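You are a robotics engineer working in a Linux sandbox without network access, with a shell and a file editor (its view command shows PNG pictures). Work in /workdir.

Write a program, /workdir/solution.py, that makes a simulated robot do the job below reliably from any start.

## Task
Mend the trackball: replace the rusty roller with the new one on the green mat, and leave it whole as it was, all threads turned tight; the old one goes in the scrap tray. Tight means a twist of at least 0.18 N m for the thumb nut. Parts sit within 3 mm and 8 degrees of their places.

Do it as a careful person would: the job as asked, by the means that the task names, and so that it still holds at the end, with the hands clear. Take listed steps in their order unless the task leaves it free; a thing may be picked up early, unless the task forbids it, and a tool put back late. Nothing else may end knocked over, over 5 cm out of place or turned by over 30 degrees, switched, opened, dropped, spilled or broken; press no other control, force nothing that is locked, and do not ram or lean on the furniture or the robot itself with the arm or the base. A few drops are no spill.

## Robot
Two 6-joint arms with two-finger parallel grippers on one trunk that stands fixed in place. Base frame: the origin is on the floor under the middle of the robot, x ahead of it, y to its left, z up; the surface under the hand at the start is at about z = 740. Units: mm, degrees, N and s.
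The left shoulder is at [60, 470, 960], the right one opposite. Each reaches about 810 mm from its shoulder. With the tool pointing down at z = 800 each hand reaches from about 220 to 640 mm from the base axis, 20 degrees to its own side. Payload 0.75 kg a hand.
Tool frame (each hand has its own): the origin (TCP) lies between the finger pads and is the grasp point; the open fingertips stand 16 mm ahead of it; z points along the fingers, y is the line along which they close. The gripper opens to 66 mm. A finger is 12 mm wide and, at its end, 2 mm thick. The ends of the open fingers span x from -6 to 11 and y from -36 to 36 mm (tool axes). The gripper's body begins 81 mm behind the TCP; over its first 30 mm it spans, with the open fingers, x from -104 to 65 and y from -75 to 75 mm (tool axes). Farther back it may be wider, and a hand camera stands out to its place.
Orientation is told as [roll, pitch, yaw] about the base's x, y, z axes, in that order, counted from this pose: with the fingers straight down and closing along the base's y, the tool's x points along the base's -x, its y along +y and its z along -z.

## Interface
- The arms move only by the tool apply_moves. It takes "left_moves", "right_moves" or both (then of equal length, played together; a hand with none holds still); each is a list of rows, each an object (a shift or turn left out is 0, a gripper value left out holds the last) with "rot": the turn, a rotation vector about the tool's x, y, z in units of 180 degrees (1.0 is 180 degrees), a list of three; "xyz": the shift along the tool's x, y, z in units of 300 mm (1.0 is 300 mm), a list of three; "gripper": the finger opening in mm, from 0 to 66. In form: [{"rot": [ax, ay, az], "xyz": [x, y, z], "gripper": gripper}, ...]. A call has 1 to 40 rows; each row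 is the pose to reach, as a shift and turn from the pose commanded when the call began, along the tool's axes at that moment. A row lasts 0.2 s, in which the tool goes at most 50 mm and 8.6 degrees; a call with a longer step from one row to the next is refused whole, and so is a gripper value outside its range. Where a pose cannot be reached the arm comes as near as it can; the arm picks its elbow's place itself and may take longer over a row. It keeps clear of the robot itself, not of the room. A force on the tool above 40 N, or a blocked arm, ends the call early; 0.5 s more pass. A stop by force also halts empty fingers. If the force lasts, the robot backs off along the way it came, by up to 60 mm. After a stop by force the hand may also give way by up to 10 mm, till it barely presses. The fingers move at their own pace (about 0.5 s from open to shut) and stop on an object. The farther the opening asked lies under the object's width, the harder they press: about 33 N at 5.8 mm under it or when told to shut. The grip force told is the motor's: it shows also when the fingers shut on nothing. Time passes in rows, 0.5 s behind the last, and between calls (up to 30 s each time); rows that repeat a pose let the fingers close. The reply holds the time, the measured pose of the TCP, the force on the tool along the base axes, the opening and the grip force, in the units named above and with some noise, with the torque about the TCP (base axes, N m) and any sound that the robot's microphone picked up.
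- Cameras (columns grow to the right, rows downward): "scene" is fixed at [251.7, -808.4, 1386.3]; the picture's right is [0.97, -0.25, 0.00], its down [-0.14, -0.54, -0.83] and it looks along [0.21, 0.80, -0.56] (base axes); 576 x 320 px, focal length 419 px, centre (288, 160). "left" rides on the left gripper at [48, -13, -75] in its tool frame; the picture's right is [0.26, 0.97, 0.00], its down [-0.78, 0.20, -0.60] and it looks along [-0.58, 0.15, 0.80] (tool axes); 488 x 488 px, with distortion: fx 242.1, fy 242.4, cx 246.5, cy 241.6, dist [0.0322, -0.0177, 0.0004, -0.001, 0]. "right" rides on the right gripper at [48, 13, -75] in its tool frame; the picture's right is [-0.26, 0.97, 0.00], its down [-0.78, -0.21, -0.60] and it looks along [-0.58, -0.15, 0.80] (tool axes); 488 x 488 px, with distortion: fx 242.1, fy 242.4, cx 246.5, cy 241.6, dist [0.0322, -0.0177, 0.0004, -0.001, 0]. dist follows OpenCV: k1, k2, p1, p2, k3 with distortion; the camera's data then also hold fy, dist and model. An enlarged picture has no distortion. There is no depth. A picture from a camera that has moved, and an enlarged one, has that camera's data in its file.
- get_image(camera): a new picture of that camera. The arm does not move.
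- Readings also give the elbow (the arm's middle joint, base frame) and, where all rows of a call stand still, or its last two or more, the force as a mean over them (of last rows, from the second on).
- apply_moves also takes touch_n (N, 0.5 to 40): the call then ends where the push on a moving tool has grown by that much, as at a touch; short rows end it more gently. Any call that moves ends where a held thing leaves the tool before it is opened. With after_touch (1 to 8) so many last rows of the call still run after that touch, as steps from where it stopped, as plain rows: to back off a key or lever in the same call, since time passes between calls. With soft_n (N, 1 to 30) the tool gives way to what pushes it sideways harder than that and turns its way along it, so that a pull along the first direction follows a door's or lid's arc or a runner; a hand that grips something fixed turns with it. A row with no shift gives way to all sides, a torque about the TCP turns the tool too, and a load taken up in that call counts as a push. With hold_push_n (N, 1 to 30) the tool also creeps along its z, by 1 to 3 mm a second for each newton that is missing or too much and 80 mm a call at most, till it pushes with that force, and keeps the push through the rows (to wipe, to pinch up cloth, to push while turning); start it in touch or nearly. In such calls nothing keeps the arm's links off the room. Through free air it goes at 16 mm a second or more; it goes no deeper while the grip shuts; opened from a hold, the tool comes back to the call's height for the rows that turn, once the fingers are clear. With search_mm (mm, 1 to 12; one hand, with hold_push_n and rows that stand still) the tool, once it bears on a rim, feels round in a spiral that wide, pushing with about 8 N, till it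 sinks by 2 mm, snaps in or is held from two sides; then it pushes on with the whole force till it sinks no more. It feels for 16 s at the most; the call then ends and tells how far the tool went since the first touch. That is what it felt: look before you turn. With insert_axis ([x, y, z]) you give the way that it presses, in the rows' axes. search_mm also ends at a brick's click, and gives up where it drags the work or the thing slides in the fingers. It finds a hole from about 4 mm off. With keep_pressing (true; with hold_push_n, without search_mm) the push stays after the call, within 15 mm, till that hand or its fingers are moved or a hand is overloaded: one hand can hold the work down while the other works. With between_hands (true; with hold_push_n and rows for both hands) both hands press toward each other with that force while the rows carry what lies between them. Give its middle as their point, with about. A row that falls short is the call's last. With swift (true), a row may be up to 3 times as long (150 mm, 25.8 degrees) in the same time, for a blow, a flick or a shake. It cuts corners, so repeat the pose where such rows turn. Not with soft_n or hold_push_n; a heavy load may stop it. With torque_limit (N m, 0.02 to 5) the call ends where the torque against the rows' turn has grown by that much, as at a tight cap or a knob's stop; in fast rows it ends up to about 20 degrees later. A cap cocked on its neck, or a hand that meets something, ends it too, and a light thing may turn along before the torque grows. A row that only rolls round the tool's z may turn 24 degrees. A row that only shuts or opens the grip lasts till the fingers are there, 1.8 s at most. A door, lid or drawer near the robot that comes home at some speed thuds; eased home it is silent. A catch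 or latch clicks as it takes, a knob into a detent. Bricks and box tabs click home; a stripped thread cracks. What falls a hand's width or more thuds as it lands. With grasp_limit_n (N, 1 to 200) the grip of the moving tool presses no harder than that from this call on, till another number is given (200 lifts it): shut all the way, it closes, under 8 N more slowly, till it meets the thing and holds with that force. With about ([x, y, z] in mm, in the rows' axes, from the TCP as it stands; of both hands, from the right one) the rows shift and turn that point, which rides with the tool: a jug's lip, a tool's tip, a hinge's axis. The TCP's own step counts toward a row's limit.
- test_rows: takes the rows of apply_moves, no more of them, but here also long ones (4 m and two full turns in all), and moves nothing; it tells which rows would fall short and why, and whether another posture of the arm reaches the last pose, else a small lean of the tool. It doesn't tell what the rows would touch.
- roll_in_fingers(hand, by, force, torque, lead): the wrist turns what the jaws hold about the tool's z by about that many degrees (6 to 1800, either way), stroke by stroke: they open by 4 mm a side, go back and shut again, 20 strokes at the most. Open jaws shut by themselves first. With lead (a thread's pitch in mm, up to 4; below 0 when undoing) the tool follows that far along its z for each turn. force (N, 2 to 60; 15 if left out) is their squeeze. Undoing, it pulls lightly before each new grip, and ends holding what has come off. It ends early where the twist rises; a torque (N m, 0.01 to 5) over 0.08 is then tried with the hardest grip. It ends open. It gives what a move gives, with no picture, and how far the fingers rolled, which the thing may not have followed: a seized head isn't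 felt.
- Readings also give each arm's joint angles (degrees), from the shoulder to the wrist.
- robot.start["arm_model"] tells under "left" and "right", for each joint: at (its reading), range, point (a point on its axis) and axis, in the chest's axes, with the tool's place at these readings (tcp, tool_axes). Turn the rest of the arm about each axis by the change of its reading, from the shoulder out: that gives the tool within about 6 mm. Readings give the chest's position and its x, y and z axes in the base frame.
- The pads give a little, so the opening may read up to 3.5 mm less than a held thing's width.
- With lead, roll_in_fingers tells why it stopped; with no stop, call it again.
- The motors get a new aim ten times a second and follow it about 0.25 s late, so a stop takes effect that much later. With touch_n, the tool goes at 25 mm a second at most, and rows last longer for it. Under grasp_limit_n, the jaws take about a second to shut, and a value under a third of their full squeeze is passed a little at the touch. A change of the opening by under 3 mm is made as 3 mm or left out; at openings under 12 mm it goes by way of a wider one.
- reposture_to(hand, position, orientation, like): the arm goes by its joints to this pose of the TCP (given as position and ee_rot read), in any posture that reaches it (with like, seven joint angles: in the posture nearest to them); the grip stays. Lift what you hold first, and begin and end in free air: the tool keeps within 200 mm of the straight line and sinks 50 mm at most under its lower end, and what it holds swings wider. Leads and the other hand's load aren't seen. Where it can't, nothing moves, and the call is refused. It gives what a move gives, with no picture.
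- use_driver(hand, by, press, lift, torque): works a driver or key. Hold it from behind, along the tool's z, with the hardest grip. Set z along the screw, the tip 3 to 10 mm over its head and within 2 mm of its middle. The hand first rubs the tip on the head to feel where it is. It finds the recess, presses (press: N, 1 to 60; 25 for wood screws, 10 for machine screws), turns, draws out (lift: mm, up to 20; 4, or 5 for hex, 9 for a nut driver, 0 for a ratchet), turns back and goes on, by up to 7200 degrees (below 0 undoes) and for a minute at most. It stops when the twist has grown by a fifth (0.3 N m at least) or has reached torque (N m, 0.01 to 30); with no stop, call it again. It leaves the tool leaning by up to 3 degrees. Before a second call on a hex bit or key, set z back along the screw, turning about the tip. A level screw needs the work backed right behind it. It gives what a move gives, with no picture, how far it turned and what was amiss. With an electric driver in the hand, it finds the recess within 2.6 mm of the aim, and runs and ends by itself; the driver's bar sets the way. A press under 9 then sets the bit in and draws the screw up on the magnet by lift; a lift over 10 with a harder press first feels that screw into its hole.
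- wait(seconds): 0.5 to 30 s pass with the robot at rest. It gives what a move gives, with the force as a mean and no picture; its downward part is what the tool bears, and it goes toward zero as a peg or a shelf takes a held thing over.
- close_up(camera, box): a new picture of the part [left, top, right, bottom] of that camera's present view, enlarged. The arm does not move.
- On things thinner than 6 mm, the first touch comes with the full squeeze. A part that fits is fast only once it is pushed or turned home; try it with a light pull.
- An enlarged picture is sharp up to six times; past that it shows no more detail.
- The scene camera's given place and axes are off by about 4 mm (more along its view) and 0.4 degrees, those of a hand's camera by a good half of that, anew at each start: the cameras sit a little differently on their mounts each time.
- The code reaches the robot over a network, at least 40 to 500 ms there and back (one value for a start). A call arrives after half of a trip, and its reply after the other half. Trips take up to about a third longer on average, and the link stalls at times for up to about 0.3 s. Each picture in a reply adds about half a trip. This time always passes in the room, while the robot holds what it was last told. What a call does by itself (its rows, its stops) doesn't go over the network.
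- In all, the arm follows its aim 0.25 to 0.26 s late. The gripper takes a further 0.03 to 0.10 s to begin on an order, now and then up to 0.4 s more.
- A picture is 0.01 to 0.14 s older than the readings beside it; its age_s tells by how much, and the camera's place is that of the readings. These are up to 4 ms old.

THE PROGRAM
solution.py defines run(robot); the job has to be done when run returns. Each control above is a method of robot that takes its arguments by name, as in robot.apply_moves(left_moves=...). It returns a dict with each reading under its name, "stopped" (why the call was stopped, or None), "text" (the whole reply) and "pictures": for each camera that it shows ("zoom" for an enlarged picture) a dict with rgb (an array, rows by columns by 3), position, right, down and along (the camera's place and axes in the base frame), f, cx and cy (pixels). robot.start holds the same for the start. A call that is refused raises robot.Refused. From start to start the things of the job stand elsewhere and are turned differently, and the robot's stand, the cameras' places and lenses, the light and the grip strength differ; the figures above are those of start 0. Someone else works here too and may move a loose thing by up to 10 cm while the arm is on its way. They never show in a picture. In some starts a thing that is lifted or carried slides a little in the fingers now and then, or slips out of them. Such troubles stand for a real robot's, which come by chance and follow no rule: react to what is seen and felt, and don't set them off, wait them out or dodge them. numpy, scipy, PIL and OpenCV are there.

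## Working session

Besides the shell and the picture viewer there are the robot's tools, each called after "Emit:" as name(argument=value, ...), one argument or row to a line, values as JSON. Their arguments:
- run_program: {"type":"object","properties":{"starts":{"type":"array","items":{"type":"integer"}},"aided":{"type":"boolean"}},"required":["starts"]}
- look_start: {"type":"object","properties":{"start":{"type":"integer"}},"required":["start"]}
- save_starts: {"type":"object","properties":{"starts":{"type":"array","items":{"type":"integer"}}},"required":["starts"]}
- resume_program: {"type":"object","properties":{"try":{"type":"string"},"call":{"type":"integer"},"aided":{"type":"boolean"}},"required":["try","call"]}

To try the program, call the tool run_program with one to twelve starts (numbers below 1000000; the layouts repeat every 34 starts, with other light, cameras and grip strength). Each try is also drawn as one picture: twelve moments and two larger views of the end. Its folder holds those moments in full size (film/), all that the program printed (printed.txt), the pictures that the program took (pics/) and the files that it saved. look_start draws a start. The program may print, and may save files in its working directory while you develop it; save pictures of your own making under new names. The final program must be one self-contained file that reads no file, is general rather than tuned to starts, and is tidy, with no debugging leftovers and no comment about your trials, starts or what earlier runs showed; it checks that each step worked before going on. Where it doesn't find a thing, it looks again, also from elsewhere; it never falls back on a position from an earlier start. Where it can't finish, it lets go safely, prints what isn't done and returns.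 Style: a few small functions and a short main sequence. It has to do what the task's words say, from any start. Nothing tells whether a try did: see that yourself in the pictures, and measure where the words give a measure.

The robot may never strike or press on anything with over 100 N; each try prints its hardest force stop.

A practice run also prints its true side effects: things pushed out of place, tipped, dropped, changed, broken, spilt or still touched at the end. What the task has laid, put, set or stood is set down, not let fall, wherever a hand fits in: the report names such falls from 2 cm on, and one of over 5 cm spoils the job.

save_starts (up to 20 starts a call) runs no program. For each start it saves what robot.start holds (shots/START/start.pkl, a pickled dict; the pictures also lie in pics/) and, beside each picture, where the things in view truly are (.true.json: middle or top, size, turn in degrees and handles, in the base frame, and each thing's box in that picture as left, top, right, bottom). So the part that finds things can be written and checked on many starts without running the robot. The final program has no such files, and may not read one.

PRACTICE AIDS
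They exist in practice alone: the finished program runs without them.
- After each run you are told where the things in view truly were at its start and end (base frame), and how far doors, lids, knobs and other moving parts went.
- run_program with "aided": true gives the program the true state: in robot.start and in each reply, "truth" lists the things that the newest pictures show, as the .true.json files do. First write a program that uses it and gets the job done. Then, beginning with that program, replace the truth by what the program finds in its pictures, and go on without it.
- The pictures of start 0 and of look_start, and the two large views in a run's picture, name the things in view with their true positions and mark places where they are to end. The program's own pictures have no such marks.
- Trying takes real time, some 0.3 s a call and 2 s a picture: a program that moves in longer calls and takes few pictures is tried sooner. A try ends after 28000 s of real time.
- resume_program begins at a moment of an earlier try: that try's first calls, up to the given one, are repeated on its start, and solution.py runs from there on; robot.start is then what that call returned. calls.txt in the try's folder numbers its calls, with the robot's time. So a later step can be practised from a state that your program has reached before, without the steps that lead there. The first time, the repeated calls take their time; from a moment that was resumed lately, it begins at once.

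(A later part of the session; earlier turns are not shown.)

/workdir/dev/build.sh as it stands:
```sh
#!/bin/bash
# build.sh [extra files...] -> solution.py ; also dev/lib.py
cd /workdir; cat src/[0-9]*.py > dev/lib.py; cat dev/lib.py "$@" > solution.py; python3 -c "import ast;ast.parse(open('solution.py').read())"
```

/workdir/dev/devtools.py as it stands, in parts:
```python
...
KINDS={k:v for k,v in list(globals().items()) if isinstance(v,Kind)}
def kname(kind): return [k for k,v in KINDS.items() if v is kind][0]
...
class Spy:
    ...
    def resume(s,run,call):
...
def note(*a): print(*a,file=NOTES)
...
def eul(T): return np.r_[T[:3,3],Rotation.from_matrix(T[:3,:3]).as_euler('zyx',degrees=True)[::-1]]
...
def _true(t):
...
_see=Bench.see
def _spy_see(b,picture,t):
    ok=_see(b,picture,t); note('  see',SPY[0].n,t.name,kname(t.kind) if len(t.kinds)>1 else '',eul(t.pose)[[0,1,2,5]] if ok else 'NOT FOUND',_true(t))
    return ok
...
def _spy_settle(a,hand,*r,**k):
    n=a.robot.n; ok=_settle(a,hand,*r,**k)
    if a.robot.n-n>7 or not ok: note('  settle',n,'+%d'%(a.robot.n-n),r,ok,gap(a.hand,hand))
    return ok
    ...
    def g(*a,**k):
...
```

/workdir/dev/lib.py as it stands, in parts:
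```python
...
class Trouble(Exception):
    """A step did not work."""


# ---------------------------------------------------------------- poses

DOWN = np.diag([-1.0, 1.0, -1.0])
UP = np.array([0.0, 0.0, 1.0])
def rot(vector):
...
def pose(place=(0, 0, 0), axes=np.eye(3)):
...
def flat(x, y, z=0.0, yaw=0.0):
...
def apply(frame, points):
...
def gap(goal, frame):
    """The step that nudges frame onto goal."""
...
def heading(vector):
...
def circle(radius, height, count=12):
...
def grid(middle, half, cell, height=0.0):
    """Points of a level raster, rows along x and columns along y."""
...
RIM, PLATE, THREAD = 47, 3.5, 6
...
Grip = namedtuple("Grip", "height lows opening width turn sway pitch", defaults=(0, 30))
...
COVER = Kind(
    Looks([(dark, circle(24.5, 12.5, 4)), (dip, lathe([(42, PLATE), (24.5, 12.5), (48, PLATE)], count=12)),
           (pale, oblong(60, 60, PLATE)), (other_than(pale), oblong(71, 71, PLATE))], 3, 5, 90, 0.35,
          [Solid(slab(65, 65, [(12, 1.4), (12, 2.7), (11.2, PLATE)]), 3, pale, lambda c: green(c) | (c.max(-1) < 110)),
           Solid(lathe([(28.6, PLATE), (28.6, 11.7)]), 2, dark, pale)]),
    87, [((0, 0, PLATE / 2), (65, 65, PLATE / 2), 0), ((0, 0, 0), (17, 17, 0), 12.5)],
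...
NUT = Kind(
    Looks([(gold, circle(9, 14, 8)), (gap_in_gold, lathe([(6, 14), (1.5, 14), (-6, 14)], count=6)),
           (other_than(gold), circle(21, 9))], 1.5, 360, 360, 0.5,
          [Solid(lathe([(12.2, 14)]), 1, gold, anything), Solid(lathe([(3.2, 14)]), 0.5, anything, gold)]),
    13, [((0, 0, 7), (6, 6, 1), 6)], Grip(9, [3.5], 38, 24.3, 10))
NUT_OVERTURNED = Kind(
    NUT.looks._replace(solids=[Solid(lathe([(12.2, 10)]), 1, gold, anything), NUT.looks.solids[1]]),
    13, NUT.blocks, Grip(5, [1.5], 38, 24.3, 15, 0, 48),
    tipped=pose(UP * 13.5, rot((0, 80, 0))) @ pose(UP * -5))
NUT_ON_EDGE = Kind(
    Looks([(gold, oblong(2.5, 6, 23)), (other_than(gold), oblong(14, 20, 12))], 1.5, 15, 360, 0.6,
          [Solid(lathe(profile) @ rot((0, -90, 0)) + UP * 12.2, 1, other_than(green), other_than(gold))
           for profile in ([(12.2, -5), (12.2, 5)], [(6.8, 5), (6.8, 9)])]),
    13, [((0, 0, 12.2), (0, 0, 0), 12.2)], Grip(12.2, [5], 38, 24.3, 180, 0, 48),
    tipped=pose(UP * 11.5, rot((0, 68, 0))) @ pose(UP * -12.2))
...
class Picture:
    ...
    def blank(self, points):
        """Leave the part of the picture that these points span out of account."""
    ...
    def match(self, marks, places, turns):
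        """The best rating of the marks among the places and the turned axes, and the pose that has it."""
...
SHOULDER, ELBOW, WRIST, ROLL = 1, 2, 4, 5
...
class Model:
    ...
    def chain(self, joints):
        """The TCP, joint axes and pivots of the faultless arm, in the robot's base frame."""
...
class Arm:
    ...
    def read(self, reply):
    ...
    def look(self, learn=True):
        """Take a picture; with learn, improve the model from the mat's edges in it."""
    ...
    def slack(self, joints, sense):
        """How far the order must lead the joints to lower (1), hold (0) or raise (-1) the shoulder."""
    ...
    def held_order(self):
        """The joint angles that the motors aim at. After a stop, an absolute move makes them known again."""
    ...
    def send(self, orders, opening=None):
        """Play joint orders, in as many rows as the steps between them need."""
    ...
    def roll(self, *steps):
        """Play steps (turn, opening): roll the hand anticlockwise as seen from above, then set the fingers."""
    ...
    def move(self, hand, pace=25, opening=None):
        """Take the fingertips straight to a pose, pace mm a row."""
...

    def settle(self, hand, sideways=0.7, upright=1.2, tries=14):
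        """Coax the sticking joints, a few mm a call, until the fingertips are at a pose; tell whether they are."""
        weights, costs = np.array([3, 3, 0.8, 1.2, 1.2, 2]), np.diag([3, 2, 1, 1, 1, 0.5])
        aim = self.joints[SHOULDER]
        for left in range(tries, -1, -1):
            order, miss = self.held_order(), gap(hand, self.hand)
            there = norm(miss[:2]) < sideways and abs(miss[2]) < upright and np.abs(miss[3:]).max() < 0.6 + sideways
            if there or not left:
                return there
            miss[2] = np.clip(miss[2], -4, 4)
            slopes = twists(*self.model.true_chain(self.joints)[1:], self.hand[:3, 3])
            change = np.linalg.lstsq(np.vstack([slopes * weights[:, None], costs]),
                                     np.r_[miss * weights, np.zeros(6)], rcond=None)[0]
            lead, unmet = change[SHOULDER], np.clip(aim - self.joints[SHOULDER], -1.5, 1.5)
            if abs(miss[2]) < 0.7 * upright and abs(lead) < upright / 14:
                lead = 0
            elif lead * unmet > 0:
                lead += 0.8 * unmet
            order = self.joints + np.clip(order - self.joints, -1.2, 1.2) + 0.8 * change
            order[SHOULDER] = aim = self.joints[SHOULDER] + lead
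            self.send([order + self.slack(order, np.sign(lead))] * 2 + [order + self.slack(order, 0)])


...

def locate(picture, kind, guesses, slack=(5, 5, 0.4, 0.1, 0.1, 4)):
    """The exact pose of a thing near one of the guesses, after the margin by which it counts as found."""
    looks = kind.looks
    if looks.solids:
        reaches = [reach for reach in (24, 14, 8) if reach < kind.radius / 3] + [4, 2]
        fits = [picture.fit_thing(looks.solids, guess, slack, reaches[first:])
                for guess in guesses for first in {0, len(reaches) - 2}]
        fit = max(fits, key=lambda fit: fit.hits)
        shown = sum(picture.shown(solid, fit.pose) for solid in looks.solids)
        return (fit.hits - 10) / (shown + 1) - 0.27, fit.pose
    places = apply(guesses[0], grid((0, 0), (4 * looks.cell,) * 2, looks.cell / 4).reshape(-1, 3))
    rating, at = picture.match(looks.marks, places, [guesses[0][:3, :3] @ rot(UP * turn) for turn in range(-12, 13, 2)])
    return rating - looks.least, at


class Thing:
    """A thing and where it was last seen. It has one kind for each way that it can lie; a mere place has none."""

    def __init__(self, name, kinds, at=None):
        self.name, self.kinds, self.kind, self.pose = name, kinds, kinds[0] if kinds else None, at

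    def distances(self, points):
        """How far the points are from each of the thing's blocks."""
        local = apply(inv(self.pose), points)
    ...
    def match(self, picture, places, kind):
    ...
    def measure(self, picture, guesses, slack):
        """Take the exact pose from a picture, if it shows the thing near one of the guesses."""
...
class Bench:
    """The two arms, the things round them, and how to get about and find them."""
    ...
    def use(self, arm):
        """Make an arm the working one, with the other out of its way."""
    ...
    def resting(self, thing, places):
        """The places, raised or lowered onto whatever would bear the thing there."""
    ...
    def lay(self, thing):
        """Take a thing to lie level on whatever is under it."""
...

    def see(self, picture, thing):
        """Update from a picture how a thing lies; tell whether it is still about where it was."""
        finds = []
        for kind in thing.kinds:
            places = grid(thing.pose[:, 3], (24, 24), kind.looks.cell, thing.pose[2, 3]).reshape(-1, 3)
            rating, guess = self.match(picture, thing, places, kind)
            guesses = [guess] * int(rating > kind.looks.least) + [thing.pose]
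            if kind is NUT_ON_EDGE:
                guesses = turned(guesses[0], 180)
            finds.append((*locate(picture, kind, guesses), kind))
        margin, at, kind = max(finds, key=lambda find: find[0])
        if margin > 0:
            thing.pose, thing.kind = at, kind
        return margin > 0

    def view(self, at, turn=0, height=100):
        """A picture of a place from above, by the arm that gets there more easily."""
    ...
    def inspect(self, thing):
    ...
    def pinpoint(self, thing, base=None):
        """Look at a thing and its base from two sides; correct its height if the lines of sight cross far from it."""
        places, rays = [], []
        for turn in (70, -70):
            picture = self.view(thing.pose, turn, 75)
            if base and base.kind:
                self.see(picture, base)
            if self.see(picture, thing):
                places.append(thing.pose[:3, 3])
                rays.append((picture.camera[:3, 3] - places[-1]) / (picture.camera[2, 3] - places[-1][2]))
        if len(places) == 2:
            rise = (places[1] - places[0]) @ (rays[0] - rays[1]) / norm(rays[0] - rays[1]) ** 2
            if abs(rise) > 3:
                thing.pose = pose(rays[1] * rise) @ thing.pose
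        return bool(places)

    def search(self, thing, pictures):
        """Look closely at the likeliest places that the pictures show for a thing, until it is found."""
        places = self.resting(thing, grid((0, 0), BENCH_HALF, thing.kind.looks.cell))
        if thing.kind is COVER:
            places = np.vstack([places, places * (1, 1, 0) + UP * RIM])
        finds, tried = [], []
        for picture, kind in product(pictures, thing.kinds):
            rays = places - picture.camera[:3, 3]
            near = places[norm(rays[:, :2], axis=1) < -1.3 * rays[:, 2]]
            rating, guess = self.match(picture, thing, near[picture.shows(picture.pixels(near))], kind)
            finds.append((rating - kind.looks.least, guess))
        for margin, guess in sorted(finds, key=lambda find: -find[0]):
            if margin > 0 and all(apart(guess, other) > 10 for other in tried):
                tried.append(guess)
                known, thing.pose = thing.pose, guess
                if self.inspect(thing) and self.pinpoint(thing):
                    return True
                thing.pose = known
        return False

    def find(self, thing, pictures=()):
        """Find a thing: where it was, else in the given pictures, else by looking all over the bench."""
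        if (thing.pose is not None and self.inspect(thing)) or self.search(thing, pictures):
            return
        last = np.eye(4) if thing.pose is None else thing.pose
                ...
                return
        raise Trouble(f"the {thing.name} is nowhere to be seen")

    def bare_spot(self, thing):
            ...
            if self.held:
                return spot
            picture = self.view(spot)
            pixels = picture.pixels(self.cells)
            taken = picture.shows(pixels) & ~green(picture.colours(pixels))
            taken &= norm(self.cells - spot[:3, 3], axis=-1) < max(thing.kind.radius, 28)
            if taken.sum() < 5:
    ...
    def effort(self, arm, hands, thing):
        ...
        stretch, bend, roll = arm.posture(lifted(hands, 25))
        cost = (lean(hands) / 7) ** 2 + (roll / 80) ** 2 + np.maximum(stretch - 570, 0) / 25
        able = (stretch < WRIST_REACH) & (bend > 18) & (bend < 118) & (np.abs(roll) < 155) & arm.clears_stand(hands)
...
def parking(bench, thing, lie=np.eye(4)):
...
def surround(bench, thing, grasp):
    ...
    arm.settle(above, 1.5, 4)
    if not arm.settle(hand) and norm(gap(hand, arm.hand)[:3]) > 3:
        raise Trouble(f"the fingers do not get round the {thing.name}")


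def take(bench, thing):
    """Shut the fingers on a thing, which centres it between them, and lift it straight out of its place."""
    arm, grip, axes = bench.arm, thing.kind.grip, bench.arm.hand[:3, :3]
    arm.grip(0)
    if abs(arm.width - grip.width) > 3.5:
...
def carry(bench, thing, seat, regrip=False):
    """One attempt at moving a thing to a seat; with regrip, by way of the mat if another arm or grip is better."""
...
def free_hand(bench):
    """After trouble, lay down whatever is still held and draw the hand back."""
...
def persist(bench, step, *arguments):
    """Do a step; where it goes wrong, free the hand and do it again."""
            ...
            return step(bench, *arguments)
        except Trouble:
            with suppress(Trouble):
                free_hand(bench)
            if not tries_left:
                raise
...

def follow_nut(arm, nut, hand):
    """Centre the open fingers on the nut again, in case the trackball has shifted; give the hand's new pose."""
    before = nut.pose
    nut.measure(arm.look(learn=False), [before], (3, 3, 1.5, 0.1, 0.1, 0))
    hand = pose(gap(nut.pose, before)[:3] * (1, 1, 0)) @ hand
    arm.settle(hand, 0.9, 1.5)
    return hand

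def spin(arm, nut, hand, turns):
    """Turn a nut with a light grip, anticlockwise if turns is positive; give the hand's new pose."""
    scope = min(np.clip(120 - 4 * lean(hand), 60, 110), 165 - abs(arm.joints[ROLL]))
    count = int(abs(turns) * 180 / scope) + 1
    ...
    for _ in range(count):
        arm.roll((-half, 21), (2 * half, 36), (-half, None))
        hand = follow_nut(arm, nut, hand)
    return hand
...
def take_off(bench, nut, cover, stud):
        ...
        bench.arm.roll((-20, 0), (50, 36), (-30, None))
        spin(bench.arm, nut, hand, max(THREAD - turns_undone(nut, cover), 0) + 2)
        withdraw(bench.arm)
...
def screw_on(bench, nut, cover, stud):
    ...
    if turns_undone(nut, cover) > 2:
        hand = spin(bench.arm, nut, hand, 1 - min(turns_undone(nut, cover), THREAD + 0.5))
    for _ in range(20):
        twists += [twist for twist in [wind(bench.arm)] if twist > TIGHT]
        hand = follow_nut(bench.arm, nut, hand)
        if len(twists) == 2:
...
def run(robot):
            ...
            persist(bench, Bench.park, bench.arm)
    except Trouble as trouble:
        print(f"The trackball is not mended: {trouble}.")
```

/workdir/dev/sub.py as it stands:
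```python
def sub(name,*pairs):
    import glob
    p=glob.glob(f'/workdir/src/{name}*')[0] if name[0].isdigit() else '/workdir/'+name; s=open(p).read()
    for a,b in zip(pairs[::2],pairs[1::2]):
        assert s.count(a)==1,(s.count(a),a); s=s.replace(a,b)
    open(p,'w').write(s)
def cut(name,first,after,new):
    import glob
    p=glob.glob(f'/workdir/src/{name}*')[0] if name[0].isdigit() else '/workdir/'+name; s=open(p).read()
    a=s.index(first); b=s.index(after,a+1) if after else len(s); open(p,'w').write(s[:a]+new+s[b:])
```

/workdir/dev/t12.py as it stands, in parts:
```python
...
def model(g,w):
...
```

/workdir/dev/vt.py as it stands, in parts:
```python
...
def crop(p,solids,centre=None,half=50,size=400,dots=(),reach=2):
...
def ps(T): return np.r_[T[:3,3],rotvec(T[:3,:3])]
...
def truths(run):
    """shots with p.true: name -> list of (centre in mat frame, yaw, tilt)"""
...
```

```bash
cd /workdir; cat runs/027*/notes.txt
```

```text
   jump 1 [10.32 -1.79 -0.94]
   jump 2 [ 7.61 -3.99 -1.45]
elbow 60 stretch 551.8801542896449 [-0.03 -1.04  0.13 -0.2   0.45  0.28]
 kick 1 [-0.01 -0.04  0.03 -0.18  0.49  0.29]
 kick -1 [ 0.   -0.08  0.35  0.   -0.02  0.01]
 kick 1 [ 0.02 -0.04  0.16  0.02  0.16 -0.18]
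 kick -1 [-0.02 -0.05 -0.09 -0.08  0.36 -0.18]
 kick 1 [ 0.01  0.16 -0.09 -0.02  0.28 -0.17]
 kick -1 [ 0.02  0.11 -0.03  0.08  0.14 -0.19]
 kick 1 [ 0.04  0.15  0.13 -0.1   0.26 -0.14]
 kick -1 [ 0.07  0.12  0.03  0.06  0.08 -0.11]
 kick 1 [ 0.1   0.1   0.21 -0.09  0.15 -0.12]
 kick -1 [ 0.11 -0.01  0.42 -0.19 -0.14 -0.1 ]
 still [ 0.1  -0.02  0.51 -0.19 -0.23 -0.11]
 still [ 0.1  -0.04  0.56 -0.19 -0.24 -0.11]
 el 0.2 [ 0.09 -0.05  0.55 -0.13  0.1  -0.12]
 el 0.4 [ 0.08 -0.05  0.72 -0.14  0.06 -0.12]
 el 0.6 [ 0.08 -0.07  1.33 -0.13 -0.33 -0.13]
 el 0.8 [ 0.06 -0.09  1.19 -0.09  0.24 -0.14]
 el 1 [ 0.04 -0.1   1.21 -0.03  0.19 -0.11]
 el 0.8 [ 0.04 -0.11  1.21 -0.03  0.19 -0.11]
 el 0.6 [ 0.04 -0.12  1.19 -0.08  0.16 -0.1 ]
 el 0.4 [ 0.06 -0.16  1.05 -0.13  0.17 -0.08]
 el 0.2 [ 0.07 -0.15  0.74 -0.12  0.3  -0.13]
 el 0 [ 0.03 -0.15  0.59 -0.08 -0.08 -0.11]
 el -0.2 [ 0.02 -0.18  0.6  -0.09 -0.13 -0.11]
 el -0.4 [ 0.03 -0.2  -0.21 -0.09  0.35 -0.1 ]
 el -0.6 [ 0.04 -0.19 -0.51 -0.14  0.24 -0.09]
 el -0.3 [ 0.04 -0.2  -0.39 -0.09  0.19 -0.1 ]
 el 0 [ 0.02 -0.18 -0.27 -0.1   0.18 -0.11]
 abs [ 0.03 -0.19 -0.24 -0.1   0.19 -0.11] 1.0
elbow 42 stretch 584.2291657746335 [-0.   -0.95  0.41 -0.1  -0.04 -0.17]
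 kick 1 [ 0.01  0.35 -0.08  0.11  0.26 -0.18]
 kick -1 [-0.    0.06  0.5   0.11 -0.09 -0.19]
 kick 1 [ 0.01  0.03  0.77  0.02 -0.27 -0.18]
 kick -1 [ 0.03  0.03  0.64 -0.13 -0.32 -0.2 ]
 kick 1 [ 0.03  0.02  1.02  0.12 -0.32 -0.18]
 kick -1 [ 0.03 -0.06  0.15  0.02  0.32 -0.16]
 kick 1 [ 0.04 -0.12 -0.29  0.01  0.53 -0.2 ]
 kick -1 [ 0.03 -0.05 -0.38  0.01  0.26 -0.21]
 kick 1 [ 0.01  0.02  0.7   0.01 -0.26 -0.18]
 kick -1 [ 0.03 -0.02  0.31 -0.13 -0.03 -0.2 ]
 still [ 0.06 -0.04  0.41 -0.19 -0.05 -0.18]
 still [ 0.06 -0.05  0.46 -0.19 -0.09 -0.18]
 el 0.2 [ 0.06 -0.18  0.   -0.14  0.54 -0.18]
 el 0.4 [ 0.06 -0.09 -0.07 -0.14  0.59 -0.18]
 el 0.6 [ 0.04 -0.04  0.8  -0.12  0.05 -0.19]
 el 0.8 [ 0.02 -0.09  0.88 -0.08  0.44 -0.2 ]
 el 1 [ 0.02 -0.07  0.79 -0.08  0.46 -0.21]
 el 0.8 [ 0.02 -0.13  0.5  -0.08  0.54 -0.2 ]
 el 0.6 [ 0.02 -0.14 -0.29 -0.03  0.85 -0.21]
 el 0.4 [ 0.02 -0.12 -0.37  0.01  0.88 -0.21]
 el 0.2 [ 0.01 -0.17 -0.57  0.11  0.98 -0.18]
 el 0 [ 0.02 -0.11 -0.83 -0.19  0.65 -0.19]
 el -0.2 [ 0.02 -0.08 -0.49 -0.19  0.48 -0.19]
 el -0.4 [ 0.01 -0.17 -0.55 -0.14  0.62 -0.2 ]
 el -0.6 [ 0.02 -0.12 -0.4   0.1   0.27 -0.18]
 el -0.3 [ 0.01 -0.07  0.2   0.11 -0.07 -0.19]
 el 0 [ 0.   -0.08  0.22 -0.14  0.08 -0.16]
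 abs [ 0.   -0.09  0.22 -0.14  0.09 -0.21] 1.0999999999999943
elbow 35 stretch 592.9570846618818 [ 0.02 -1.14  0.52 -0.16  0.01 -0.12]
 kick 1 [ 0.07  0.08 -0.5   0.04  0.71 -0.14]
 kick -1 [ 0.05  0.14  0.21 -0.1   0.15 -0.1 ]
 kick 1 [ 0.01  0.28 -0.76  0.21  0.64 -0.19]
 kick -1 [-0.01  0.4   0.48 -0.1  -0.31 -0.13]
 kick 1 [-0.01  0.35  0.2  -0.1   0.04 -0.13]
 kick -1 [ 0.01 -0.32 -0.38  0.1   0.43 -0.19]
 kick 1 [ 0.    0.93 -0.81 -0.04  0.62 -0.12]
 kick -1 [ 0.01  0.27 -0.39 -0.    0.23 -0.13]
 kick 1 [ 0.    0.31 -0.1  -0.1   0.4  -0.12]
 kick -1 [-0.01 -0.25  1.32 -0.   -0.55 -0.15]
 still [ 0.   -0.24  0.42 -0.05  0.05 -0.13]
 still [ 0.01 -0.25  0.41 -0.1   0.04 -0.12]
 el 0.2 [ 0.02 -0.16  0.88 -0.1  -0.29 -0.12]
 el 0.4 [-0.02 -0.29  0.32  0.01  0.51 -0.19]
 el 0.6 [-0.01 -0.2   0.72  0.    0.21 -0.14]
 el 0.8 [-0.03 -0.13  1.2  -0.   -0.1  -0.15]
 el 1 [-0.03 -0.27  1.03  0.07  0.43 -0.2 ]
 el 0.8 [-0.02 -0.23  0.48  0.    0.28 -0.09]
 el 0.6 [-0.02 -0.21  0.6   0.    0.21 -0.09]
 el 0.4 [-0.01 -0.36  0.29 -0.    0.61 -0.13]
 el 0.2 [-0.04 -0.2   0.14 -0.01  0.13 -0.1 ]
 el 0 [-0.02 -0.34  0.21 -0.01  0.13 -0.14]
 el -0.2 [-0.04 -0.39 -0.37 -0.02  0.61 -0.15]
 el -0.4 [ 0.   -0.21 -0.49  0.    0.31 -0.18]
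 el -0.6 [-0.02 -0.43 -1.11 -0.01  0.72 -0.19]
 el -0.3 [-0.02 -0.2  -0.38 -0.    0.24 -0.2 ]
 el 0 [-0.04 -0.1   0.33  0.1  -0.16 -0.17]
 abs [-0.04 -0.08  0.31  0.1  -0.11 -0.17] 1.0000000000000142
END 90 cpu 1 looks 2
```

```bash
cd /workdir; cat > dev/e15.py <<'EOF'
def experiment(robot):
    np.set_printoptions(precision=2)
    bench=Bench(robot); arm=bench.arms[0]; E=np.eye(6)
    def absolute(o):
        tcp=arm.model.chain(o)[0]; angles=Rotation.from_matrix(tcp[:3,:3]@DOWN).as_euler("xyz",degrees=True); arm.order=o
        arm.read(robot.reposture_to(hand=arm.side,position=tcp[:3,3].tolist(),orientation=angles.tolist(),like=np.insert(o,2,0).tolist()))
    def one(o): arm.send([o])
    def six(o): arm.send([o]*8)
    el=38
    q=np.array([38.8,50+(41-el)*.45,el,1.3,0,1.5]); q[4]=169-q[1]-q[2]
    arm.send([q+arm.slack(q,0)]*3); arm.send([q+arm.slack(q,1)]*2+[q+arm.slack(q,0)])
    D=(.2,.4,.6,.8,1,.8,.6,.4,.2,0,-.2,-.4,-.6,-.3,0,0.01,0,0.01,0,0.05,0,0.05,0,0,0)
    note(np.array(D))
    for f in (absolute,one,six):
        out=[]
        for d in D:
            f(q+d*E[2]+arm.slack(q,0)); out.append(arm.joints-q)
        note(f.__name__); note(np.array(out).T[[0,1,2,4]])
    for i in range(8):
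        s=(-1)**i; absolute(q+arm.slack(q,s)); a=arm.joints-q; absolute(q+arm.slack(q,0)); note(s,a,arm.joints-q)
EOF
dev/build.sh dev/devtools.py dev/e15.py
```

```text
(no output)
```

Emit:
run_program(
  starts=[30],
  aided=true,
)

```text
start 30: the program ran to its end; ended at 138 s after 96 calls; force stops 0; side effects: none; picture: runs/028_start30/film.png
truly, at the start (base frame, mm): roller middle [444.0, 226.0, 753.0], turned -175.0 degrees; yellow ball middle [495.0, 130.0, 786.0], turned -90.0 degrees; trackball cover middle [495.0, 130.0, 799.0], turned -90.0 degrees; thumb nut middle [447.0, 178.0, 804.0], turned -90.0 degrees; thumb nut middle [543.0, 82.0, 804.0], turned -90.0 degrees; scrap tray top [327.0, 136.0, 751.0], turned -89.0 degrees; scrap tray middle [326.0, 136.0, 758.0], turned -89.0 degrees; pink arcade button middle [555.0, 510.0, 756.0], turned 90.0 degrees; trackball case middle [495.0, 130.0, 777.0], turned -90.0 degrees; green mat middle [465.0, 130.0, 751.0], turned -90.0 degrees; teal arcade button middle [627.0, 510.0, 756.0], turned 90.0 degrees; yellow cloth middle [453.0, -297.0, 759.0], its own corners [[495.0, -399.0, 741.0], [479.0, -291.0, 741.0], [344.0, -209.0, 742.0], [531.0, -293.0, 742.0]], 25% lying open; white arcade button middle [627.0, 578.0, 756.0], turned 90.0 degrees; gamepad leaflet middle [769.0, 240.0, 873.0], turned -90.0 degrees; yellow arcade button middle [699.0, 510.0, 756.0], turned 90.0 degrees
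truly, at the end (base frame, mm): roller middle [444.0, 226.0, 753.0], turned -175.0 degrees; yellow ball middle [495.0, 130.0, 786.0], turned -90.0 degrees; trackball cover middle [495.0, 130.0, 799.0], turned -90.0 degrees; thumb nut middle [447.0, 178.0, 804.0], turned -90.0 degrees; scrap tray top [327.0, 136.0, 751.0], turned -89.0 degrees; trackball case middle [495.0, 130.0, 777.0], turned -90.0 degrees; green mat middle [465.0, 130.0, 751.0], turned -90.0 degrees; scrap tray middle [326.0, 136.0, 758.0], turned -89.0 degrees; gamepad leaflet middle [769.0, 240.0, 873.0], turned -90.0 degrees; trackball leaflet middle [769.0, -195.0, 873.0], turned -90.0 degrees; yellow cloth middle [453.0, -297.0, 759.0], its own corners [[495.0, -399.0, 741.0], [479.0, -291.0, 741.0], [344.0, -209.0, 742.0], [531.0, -293.0, 742.0]], 25% lying open; pink arcade button middle [555.0, 510.0, 756.0], turned 90.0 degrees
```

```bash
cd /workdir; cat runs/028*/notes.txt
```

```text
   jump 1 [10.35 -1.59 -0.96]
   jump 2 [ 7.57 -4.12 -1.5 ]
[ 0.2   0.4   0.6   0.8   1.    0.8   0.6   0.4   0.2   0.   -0.2  -0.4  -0.6  -0.3   0.    0.01  0.    0.01  0.    0.05  0.    0.05  0.    0.    0.  ]
absolute
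[[-0.08 -0.08 -0.08 -0.07 -0.08 -0.07 -0.05 -0.06 -0.06 -0.05 -0.04 -0.03 -0.06 -0.03  0.01  0.02  0.02  0.02  0.02  0.03  0.03  0.03  0.03  0.04  0.04]
 [ 0.81  0.77  0.74  0.64  0.66  0.62  0.53  0.52  0.42  0.42  0.36  0.42  0.33  0.45  0.37  0.37  0.34  0.33  0.32  0.3   0.28  0.27  0.25  0.23  0.23]
 [ 0.53  0.56  1.44  1.41  1.33  1.34  0.62  0.29  0.21  0.29  0.03 -0.16 -0.82  0.25  0.42  0.35  0.31  0.31  0.31  0.32  0.32  0.32  0.35  0.34  0.33]
 [-0.1  -0.   -0.42 -0.13 -0.14 -0.11  0.48  0.54  0.48  0.24  0.27  0.3   0.64 -0.19 -0.15 -0.11 -0.03 -0.02 -0.02 -0.03 -0.01 -0.01 -0.02 -0.01 -0.01]]
one
[[ 0.04  0.02  0.01  0.03  0.03  0.02 -0.    0.02  0.05  0.03  0.02  0.03  0.05  0.04  0.02  0.03  0.03  0.03  0.02  0.    0.   -0.   -0.01 -0.01 -0.02]
 [ 0.28  0.15  0.18  0.22  0.23  0.15  0.15  0.12  0.22  0.11 -0.04  0.02 -0.02  0.09  0.08  0.04  0.05  0.05  0.04  0.02  0.01  0.01 -0.04 -0.04 -0.03]
 [ 0.84  0.53  0.42  1.02  1.35  1.11  0.14  0.55  0.81  0.92 -0.14 -0.45 -0.59 -0.09  1.12  0.77  0.66  0.63  0.62  0.6   0.56  0.48  0.53  0.49  0.41]
 [-0.28  0.27  0.35 -0.02 -0.1   0.16  0.61  0.33 -0.25 -0.31  0.41  0.53  0.51  0.1  -0.59 -0.17 -0.12 -0.13 -0.13 -0.13 -0.07 -0.06 -0.05 -0.06 -0.03]]
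six
[[-0.02  0.   -0.   -0.01 -0.    0.02  0.03  0.01  0.02  0.01  0.02  0.03  0.04  0.04  0.01  0.01  0.01 -0.   -0.01 -0.02 -0.02 -0.02 -0.02 -0.01 -0.01]
 [-0.01  0.02  0.01  0.08  0.02 -0.08 -0.14 -0.21 -0.07 -0.24 -0.11 -0.24 -0.27 -0.17 -0.13 -0.12 -0.15 -0.17 -0.19 -0.19 -0.18 -0.2  -0.23 -0.2  -0.18]
 [ 0.29  0.37  0.42  1.56  1.69  1.54  0.93 -0.1   0.43 -0.78  0.09 -0.37 -0.78 -0.62  0.4   0.33  0.34  0.34  0.34  0.29  0.21  0.12  0.07 -0.07 -0.18]
 [ 0.02  0.03  0.09 -0.41 -0.46 -0.3   0.16  0.8   0.08  0.75 -0.04  0.26  0.58  0.36 -0.22 -0.18 -0.13 -0.11 -0.1  -0.06 -0.02 -0.    0.06  0.11  0.18]]
1 [ 0.01 -0.01  0.61  0.11 -0.27 -0.17] [-0.   -0.05  0.22  0.01  0.06 -0.16]
-1 [-0.02 -0.16  0.31 -0.01  0.03 -0.11] [-0.02 -0.37  0.86  0.2  -0.37 -0.19]
1 [-0.02 -0.06  0.33  0.    0.08 -0.21] [-0.01  0.14  0.32  0.01 -0.03 -0.16]
-1 [ 0.   -0.    0.4  -0.1   0.06 -0.14] [ 0.02 -0.01  0.41 -0.2  -0.1  -0.13]
1 [ 0.    0.08  0.63  0.11 -0.25 -0.17] [ 0.01  0.01  0.13  0.01  0.2  -0.2 ]
-1 [-0.02 -0.08  0.36  0.01  0.01 -0.16] [ 0.02 -0.04  0.43 -0.1  -0.23 -0.14]
1 [-0.    0.36  0.08  0.01  0.34 -0.2 ] [ 0.01  0.41  0.14 -0.03  0.47 -0.19]
-1 [-0.02 -0.09  0.11  0.    0.19 -0.21] [ 0.01 -0.18  0.53 -0.04 -0.28 -0.2 ]
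END 96 cpu 1 looks 2
```

```bash
cd /workdir; cat > dev/t48.py <<'EOF'
from vt import *
import time
S=truths('026_start30')
last=flat(-9.6,100,0,15)
TILTS=[np.eye(3)]+[rot(v) for v in circle(25,0,8)]
for n in [622,624,626,628,630,632,634,636,638,640,642]:
    p=S[n]; t0=time.time()
    places=np.vstack([grid(last[:,3],(60,60),3,z).reshape(-1,3) for z in (10,25,40,55)])
    r,at=p.match(COVER.looks.marks[:2],places,TILTS); t1=time.time()
    guesses=[pose(at[:3,3],t@last[:3,:3]@rot(UP*y)) for t in TILTS for y in (-25,0,25)]
    res=[locate(p,COVER,[g],(10,10,15,15,15,15)) for g in guesses]; res.sort(key=lambda r:-r[0])
    print(n,'%.2f'%r,ps(at),'%.1f %.1f'%(t1-t0,time.time()-t1),np.array([r[0] for r in res[:27:3]]),'\n    ',ps(res[0][1]))
print(p.true.get('trackball cover'))
EOF
cd dev; python3 t48.py
```

```text
622 1.00 [ 16.93  75.37  10.   -23.1    9.57   0.  ] 0.3 1.6 [ 0.63  0.63  0.62  0.62  0.62  0.62  0.11 -0.04 -0.08] 
     [  6.2   77.87  37.65 -34.27   0.7   -1.99]
624 1.00 [ 4.65 77.12 25.   -9.57 23.1   0.  ] 0.4 1.6 [ 0.52  0.51  0.51  0.51  0.5   0.16  0.12 -0.02 -0.19] 
     [  5.96  77.69  37.82 -34.2    0.7   -2.12]
626 1.00 [ 19.69  75.14  10.     9.57 -23.1    0.  ] 0.2 1.4 [ 0.63  0.63  0.63  0.63  0.63  0.57  0.11 -0.05 -0.07] 
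     [  5.97  78.03  37.81 -34.26   0.69  -2.  ]
628 1.00 [ 12.97  74.71  10.   -23.1   -9.57   0.  ] 0.2 1.4 [ 0.64  0.64  0.64  0.63  0.63  0.25  0.15 -0.02 -0.04] 
     [  5.95  77.87  37.75 -34.18   0.77  -1.92]
630 1.00 [  7.5   79.    25.   -23.1   -9.57   0.  ] 0.2 1.4 [ 0.53  0.52  0.51  0.5   0.49  0.27  0.15 -0.13 -0.19] 
     [  5.83  77.81  37.81 -34.14   0.66  -2.18]
632 0.98 [18.4  82.   10.   23.1  -9.57  0.  ] 0.3 1.8 [ 0.63  0.63  0.63  0.63  0.63  0.63  0.   -0.01 -0.07] 
     [  5.9   77.82  37.79 -34.28   0.61  -1.99]
634 1.00 [ 13.62  76.39  10.   -23.1   -9.57   0.  ] 0.3 1.9 [ 0.64  0.64  0.64  0.64  0.64  0.22  0.14 -0.07 -0.08] 
     [  6.02  77.85  37.88 -34.21   0.76  -1.97]
636 1.00 [  8.8   85.    10.   -23.1   -9.57   0.  ] 0.3 1.6 [ 0.47  0.47  0.47  0.47  0.47  0.12  0.04 -0.14 -0.18] 
     [  5.81  77.11  38.2  -33.77   0.68  -2.05]
638 1.00 [ 14.67  88.    10.   -23.1   -9.57   0.  ] 0.3 1.7 [ 0.44  0.44  0.44  0.44  0.43  0.24  0.2   0.19 -0.01] 
     [  5.32  76.89  39.99 -34.19   1.35  -1.6 ]
640 1.00 [ 9.9  79.5  25.   23.1  -9.57  0.  ] 0.3 1.7 [ 0.66  0.66  0.66  0.34  0.17  0.1   0.02 -0.03 -0.06] 
     [  5.92  77.97  37.71 -34.21   0.74  -1.96]
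642 1.00 [ 8.13 82.55 10.    0.    0.    0.  ] 0.3 1.9 [ 0.57  0.57  0.57  0.57  0.56  0.38  0.18  0.16 -0.17] 
     [  5.89  77.85  37.61 -34.16   0.64  -1.92]
[(array([ 6. , 82. , 42.5]), -92.0, 34)]
```

```bash
cd /workdir; cat > /tmp/edit.py <<'EOF'
from sub import *
sub('10','''    """A step did not work."""
''','''    """A step did not work."""


class Lost(Trouble):
    """A thing is nowhere to be seen, so that another try is of no use."""
''')
sub('40','''    def settle(self, hand, sideways=0.7, upright=1.2, tries=14):
        """Coax the sticking joints, a few mm a call, until the fingertips are at a pose; tell whether they are."""
''','''    def settle(self, hand, sideways=0.7, upright=1.2, tries=20):
        """Coax the sticking joints, a few mm a call, until the fingertips are at a pose; late tries ask for less."""
''','''        for left in range(tries, -1, -1):
            order, miss = self.held_order(), gap(hand, self.hand)
            there = norm(miss[:2]) < sideways and abs(miss[2]) < upright and np.abs(miss[3:]).max() < 0.6 + sideways
            if there or not left:
                return there
''','''        for done in range(tries):
            order, miss = self.held_order(), gap(hand, self.hand)
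            worst = max(norm(miss[:2]) / sideways, abs(miss[2]) / upright, np.abs(miss[3:]).max() / (0.6 + sideways))
            if worst < max(done / 8, 1):
                return
''')
sub('50','def locate(picture, kind, guesses, slack=(5, 5, 0.4, 0.1, 0.1, 4)):','def locate(picture, kind, guesses, slack):',
'''class Thing:''','''def locate_askew(picture, last):
    """The same for the cover, where it may have come to lean on something near its last pose."""
    tilts = [np.eye(3)] + [rot(vector) for vector in circle(25, 0, 8)]
    places = np.vstack([grid(last[:, 3], (60, 60), 3, height).reshape(-1, 3) for height in (10, 25, 40, 55)])
    bezel = picture.match(COVER.looks.marks[:2], places, tilts)[1][:3, 3]
    guesses = [pose(bezel, tilt @ rot(UP * (heading(last[:, 0]) + turn))) for tilt in tilts for turn in (-25, 0, 25)]
    return locate(picture, COVER, guesses, (10, 10, 15, 15, 15, 15))


class Thing:''')
sub('60','def see(self, picture, thing):','def see(self, picture, thing, height_slack=0.4):',
'''            finds.append((*locate(picture, kind, guesses), kind))
        margin, at, kind = max(finds, key=lambda find: find[0])
''','''            finds.append((*locate(picture, kind, guesses, (5, 5, height_slack, 0.1, 0.1, 4)), kind))
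        margin, at, kind = max(finds, key=lambda find: find[0])
        if kind is COVER and margin < 0.3:
            askew = locate_askew(picture, thing.pose)
            if askew[0] > 0.4:
                margin, at = askew
''',
'''            if abs(rise) > 3:
                thing.pose = pose(rays[1] * rise) @ thing.pose
''','''            rise = max(rise, self.resting(thing, places[1])[0, 2] - places[1][2])
            if abs(rise) > 3 and norm(rise * (rays[0] - rays[1])) > 2:
                thing.pose = pose(rays[1] * rise) @ thing.pose
''','self.inspect(thing) and self.pinpoint(thing)','self.inspect(thing) and (not thing.kind.grip or self.pinpoint(thing))',
'raise Trouble(f"the {thing.name} is nowhere','raise Lost(f"the {thing.name} is nowhere',
'''            picture = self.view(spot)
''','''            picture = self.view(spot)
            for solid in thing.kind.looks.solids:
                picture.blank(apply(thing.pose, solid.corners))
''','np.maximum(stretch - 570, 0) / 25','(np.maximum(stretch - 555, 0) / 20) ** 2')
sub('70','''    if not arm.settle(hand) and norm(gap(hand, arm.hand)[:3]) > 3:
''','''    arm.settle(hand)
    if norm(gap(hand, arm.hand)[:3]) > 4:
''','''    take(bench, thing)
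    set_down''','''    take(bench, thing)
    if thing.pose[2, 2] < np.cos(np.radians(4)):
        best.arm.move(flat(*thing.pose[:2, 3], RIM + 30, heading(thing.pose[:, 0])) @ bench.grasp, pace=8)
    set_down''','''        except Trouble:
            with suppress(Trouble):
                free_hand(bench)
            if not tries_left:''','''        except Trouble as trouble:
            with suppress(Trouble):
                free_hand(bench)
            if not tries_left or isinstance(trouble, Lost):''')
sub('80','''def follow_nut(arm, nut, hand):''','''def follow_nut(bench, nut, hand):''',
'''    nut.measure(arm.look(learn=False), [before], (3, 3, 1.5, 0.1, 0.1, 0))
''','''    bench.see(bench.arm.look(learn=False), nut, height_slack=1.5)
''','''* (1, 1, 0)) @ hand
    arm.settle''','''* (1, 1, 0)) @ hand
    bench.arm.settle''','def spin(arm, nut','def spin(bench, nut','abs(arm.joints[ROLL])','abs(bench.arm.joints[ROLL])',
'''        arm.roll((-half''','''        bench.arm.roll((-half''','= follow_nut(arm,','= follow_nut(bench,','follow_nut(bench.arm,','follow_nut(bench,',
'        spin(bench.arm,','        spin(bench,','= spin(bench.arm,','= spin(bench,')
sub('dev/devtools.py','def _spy_see(b,picture,t):\n    ok=_see(b,picture,t)','def _spy_see(b,picture,t,**k):\n    ok=_see(b,picture,t,**k)',
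"eul(t.pose)[[0,1,2,5]] if ok else 'NOT FOUND',_true(t))","eul(t.pose)[[0,1,2,5] if t.pose[2,2]>.9995 else slice(6)] if ok else 'NOT FOUND',_true(t))",
"if a.robot.n-n>7 or not ok: note('  settle',n,'+%d'%(a.robot.n-n),r,ok,","if a.robot.n-n>11: note('  settle',n,'+%d'%(a.robot.n-n),r,")
EOF
PYTHONPATH=dev python3 /tmp/edit.py
cat > dev/e16.py <<'EOF'
def experiment(robot):
    bench=robot.resume('026_start30',620); cover,case,ball,nut0,nut1,ring,tray,new,*_=bench.things
    persist(bench,put_aside,cover)
    # lay a nut upside down and another on its edge, then right them
    bench.find(nut0); nut0.kinds=[NUT]
    nut0.kind=nut0.kinds[0]=KINDS['NUT2']=NUT._replace(grip=Grip(9,[3.5],38,24.3,15,0,48))
    carry(bench,nut0,parking(bench,nut0,pose(UP*13.5,rot((0,85,0)))@pose(UP*-9))); bench.lay(nut0)
    nut0.kinds=[NUT,NUT_OVERTURNED,NUT_ON_EDGE]; nut0.kind=NUT
    bench.find(nut0); note('KIND',kname(nut0.kind))
    if nut0.kind is NUT_ON_EDGE:
        carry(bench,nut0,parking(bench,nut0,pose(UP*11.5,rot((0,-68,0)))@pose(UP*-12.2))); bench.lay(nut0)
    note('MARK',robot.n)
    persist(bench,stand_upright,nut0)
EOF
dev/build.sh dev/devtools.py dev/e16.py; grep -n "^put_aside 62\|^free_hand 612" runs/026_start30/notes.txt
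```

```text
176:free_hand 612 l
177:put_aside 620 cover l
```

Emit:
resume_program(
  try="026_start30",
  call=620,
  aided=true,
)

```text
start 30: the program ran to its end; ended at 1317 s after 81 calls; force stops 0; side effects: none; picture: runs/029_start30/film.png
truly, at the start (base frame, mm): roller middle [444.0, 226.0, 753.0], turned -175.0 degrees; yellow ball middle [495.0, 130.0, 786.0], turned -90.0 degrees; trackball cover middle [495.0, 130.0, 799.0], turned -90.0 degrees; thumb nut middle [447.0, 178.0, 804.0], turned -90.0 degrees; thumb nut middle [543.0, 82.0, 804.0], turned -90.0 degrees; scrap tray top [327.0, 136.0, 751.0], turned -89.0 degrees; scrap tray middle [326.0, 136.0, 758.0], turned -89.0 degrees; pink arcade button middle [555.0, 510.0, 756.0], turned 90.0 degrees; trackball case middle [495.0, 130.0, 777.0], turned -90.0 degrees; green mat middle [465.0, 130.0, 751.0], turned -90.0 degrees; teal arcade button middle [627.0, 510.0, 756.0], turned 90.0 degrees; yellow cloth middle [453.0, -297.0, 759.0], its own corners [[495.0, -399.0, 741.0], [479.0, -291.0, 741.0], [344.0, -209.0, 742.0], [531.0, -293.0, 742.0]], 25% lying open; white arcade button middle [627.0, 578.0, 756.0], turned 90.0 degrees; gamepad leaflet middle [769.0, 240.0, 873.0], turned -90.0 degrees; yellow arcade button middle [699.0, 510.0, 756.0], turned 90.0 degrees
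truly, at the end (base frame, mm): roller middle [444.0, 225.0, 754.0], turned -175.0 degrees; roller middle [485.0, 101.0, 769.0], turned 153.0 degrees; yellow ball middle [497.0, 125.0, 786.0], turned -87.0 degrees; trackball cover middle [421.0, 328.0, 753.0], turned -15.0 degrees; thumb nut middle [364.0, 24.0, 760.0], turned 75.0 degrees; rusty roller middle [483.0, 147.0, 769.0], turned 33.0 degrees; scrap tray top [326.0, 136.0, 750.0], turned -90.0 degrees; scrap tray middle [325.0, 136.0, 757.0], turned -90.0 degrees; green mat middle [465.0, 130.0, 751.0], turned -90.0 degrees; trackball case middle [497.0, 125.0, 777.0], turned -87.0 degrees; pocket spray middle [355.0, -507.0, 783.0], turned -90.0 degrees; dusting brush middle [355.0, -570.0, 777.0], turned -90.0 degrees; yellow cloth middle [453.0, -297.0, 759.0], its own corners [[495.0, -399.0, 741.0], [479.0, -291.0, 741.0], [344.0, -209.0, 742.0], [531.0, -293.0, 742.0]], 25% lying open; blue spray cap middle [355.0, -633.0, 753.0], turned 90.0 degrees; swab tube middle [355.0, -696.0, 780.0], turned -90.0 degrees; black tray middle [520.0, -625.0, 754.0], turned -90.0 degrees
EXC Trouble('the thumb nut is not as it was')
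```

```bash
cd /workdir; cut -c1-170 runs/029*/notes.txt | head -120
```

```text
put_aside 620 cover l
  see 622 cover  [  6.1  77.8  37.7 -34.3   1.2  -1.7] true [ 6.  82.  42.5] -92.0 34
  -> left cost 13.4 save 11.7 [  0.    0.8   5.6  18.   -0.  -90. ]
surround 624 cover l
  see 627 cover  [  6.2  77.9  37.7 -34.3   1.3  -1.7] true [ 6.  82.  42.5] -92.0 34
take 632 cover l
  width 56.0 grasp [ -0.    1.5   6.   18.1   0.1 -90.2]
set_down 640 l
  see 657 cover  [-44.3 197.9   1.3  74.7] true [-44.  198.    6.5] -15.0 0
  see 659 thumb nut  [ -99.4 -106.1   -0.9  -14.4] true [-100.  -106.     7.5] -128.0 0
  -> left cost 78.3 save 48.8 [  3.7  -0.    4.8  -0.  -42.  180. ]
surround 661 thumb nut l
  see 664 thumb nut  [ -99.4 -107.1   -1.   -15.4] true [-100.  -106.     7.5] -128.0 0
take 671 thumb nut l
  width 24.2 grasp [   4.5    0.     5.7    0.   -41.5 -179.9]
set_down 679 l
  see 696 thumb nut NUT_ON_EDGE [-102.7 -105.6    0.1  -13.7] true [-101.  -106.    13.5] 75.0 90
KIND NUT_ON_EDGE
  -> left cost 63.4 save 54.2 [ -1.6   0.    7.9  -0.   21.  180. ]
surround 698 thumb nut l
  see 701 thumb nut NUT_ON_EDGE NOT FOUND true [-101.  -106.    13.5] 75.0 90
TROUBLE 701 the thumb nut is not as it was
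Traceback (most recent call last):
  File "solution.py", line 1464, in run
    try: (globals().get('experiment') or _run)(spy)
         ~~~~~~~~~~~~~~~~~~~~~~~~~~~~~~~~~~~~~^^^^^
  File "solution.py", line 1478, in experiment
    carry(bench,nut0,parking(bench,nut0,pose(UP*11.5,rot((0,-68,0)))@pose(UP*-12.2))); bench.lay(nut0)
    ~~~~~^^^^^^^^^^^^^^^^^^^^^^^^^^^^^^^^^^^^^^^^^^^^^^^^^^^^^^^^^^^^^^^^^^^^^^^^^^^^
  File "solution.py", line 1115, in carry
    surround(bench, thing, best.grasp)
    ~~~~~~~~^^^^^^^^^^^^^^^^^^^^^^^^^^
  File "solution.py", line 1446, in g
    try: r=f(*a,**k)
           ~^^^^^^^^
  File "solution.py", line 1031, in surround
    raise Trouble(f"the {thing.name} is not as it was")
<run_path>.Trouble: the thumb nut is not as it was
END 701 cpu 11 looks 10
```

```bash
cd /workdir; cat > dev/t49.py <<'EOF'
from vt import *
S=truths('029_start30'); ims=[]
for n in (696,698,701):
    p=S[n]; g=flat(-102.7,-105.6,0,-14)
    for name,k in (('up',NUT),('over',NUT_OVERTURNED),('edge',NUT_ON_EDGE)):
        t=Thing('n',[k],g); r,gg=t.match(p,grid(g[:,3],(24,24),1.5).reshape(-1,3),k)
        res=[locate(p,k,[x],(5,5,.4,.1,.1,4)) for x in (g,g@flat(0,0,0,180),gg,gg@flat(0,0,0,180))]
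        print(n,name,'%.2f'%r,ps(gg)[[0,1,5]],[(round(float(m),2),ps(a)[[0,1,5]].round(1).tolist()) for m,a in res])
    at=res[0][1]
    ims+= [crop(p,[],at[:3,3]+UP*12,45,480),crop(p,[s._replace(corners=apply(at,s.corners)) for s in k.looks.solids],at[:3,3]+UP*12,45,480)]
cv2.imwrite('/workdir/view/a.png',np.vstack([np.hstack(ims[::2]),np.hstack(ims[1::2])])[...,::-1])
EOF
cd dev; python3 t49.py
```

```text
696 up 0.28 [ -93.7 -114.6  -14. ] [(-0.04, [-102.6, -104.8, -14.4]), (-0.07, [-102.5, -104.9, 165.7]), (-0.19, [-94.5, -113.6, -14.3]), (-0.17, [-94.6, -113.6, 166.5])]
696 over 0.28 [ -93.7 -114.6  -14. ] [(-0.01, [-102.7, -104.8, -13.7]), (-0.02, [-102.6, -104.8, 166.2]), (-0.11, [-94.6, -113.7, -14.0]), (-0.1, [-94.6, -113.7, 166.0])]
696 edge 1.00 [-102.49 -105.39  -14.  ] [(0.15, [-102.7, -105.7, -13.5]), (0.05, [-102.7, -105.7, 166.4]), (0.14, [-102.7, -105.6, -13.7]), (0.04, [-102.7, -105.6, 166.2])]
698 up 0.26 [ -93.7 -117.6  -14. ] [(-0.09, [-103.7, -105.4, -14.2]), (-0.09, [-103.6, -105.2, 166.3]), (-0.2, [-95.4, -117.5, -14.2]), (-0.17, [-95.3, -117.2, 166.0])]
698 over 0.26 [ -93.7 -117.6  -14. ] [(-0.09, [-102.9, -105.5, -13.8]), (-0.1, [-103.0, -105.6, 165.8]), (-0.19, [-95.3, -117.6, -13.9]), (-0.17, [-95.5, -117.7, 166.1])]
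698 edge 1.00 [-102.3 -105.2  -14. ] [(0.17, [-102.6, -105.7, -15.6]), (0.07, [-102.7, -105.8, 164.7]), (0.17, [-102.6, -105.6, -15.6]), (0.08, [-102.6, -105.5, 164.5])]
701 up 0.41 [-105.7 -110.1  -14. ] [(-0.13, [-103.4, -105.2, -13.9]), (-0.13, [-103.4, -105.3, 166.0]), (-0.1, [-105.4, -109.7, -14.2]), (-0.1, [-105.4, -109.6, 165.9])]
701 over 0.41 [-105.7 -110.1  -14. ] [(-0.11, [-103.3, -105.9, -14.2]), (-0.12, [-103.3, -105.9, 166.2]), (-0.07, [-105.5, -109.5, -14.1]), (-0.1, [-105.5, -109.5, 165.8])]
701 edge 1.00 [-107.2 -105.6  -14. ] [(0.25, [-103.4, -106.3, -12.6]), (0.08, [-103.5, -106.4, 166.4]), (-0.08, [-106.2, -106.0, -12.1]), (-0.1, [-106.4, -106.2, 161.4])]
```

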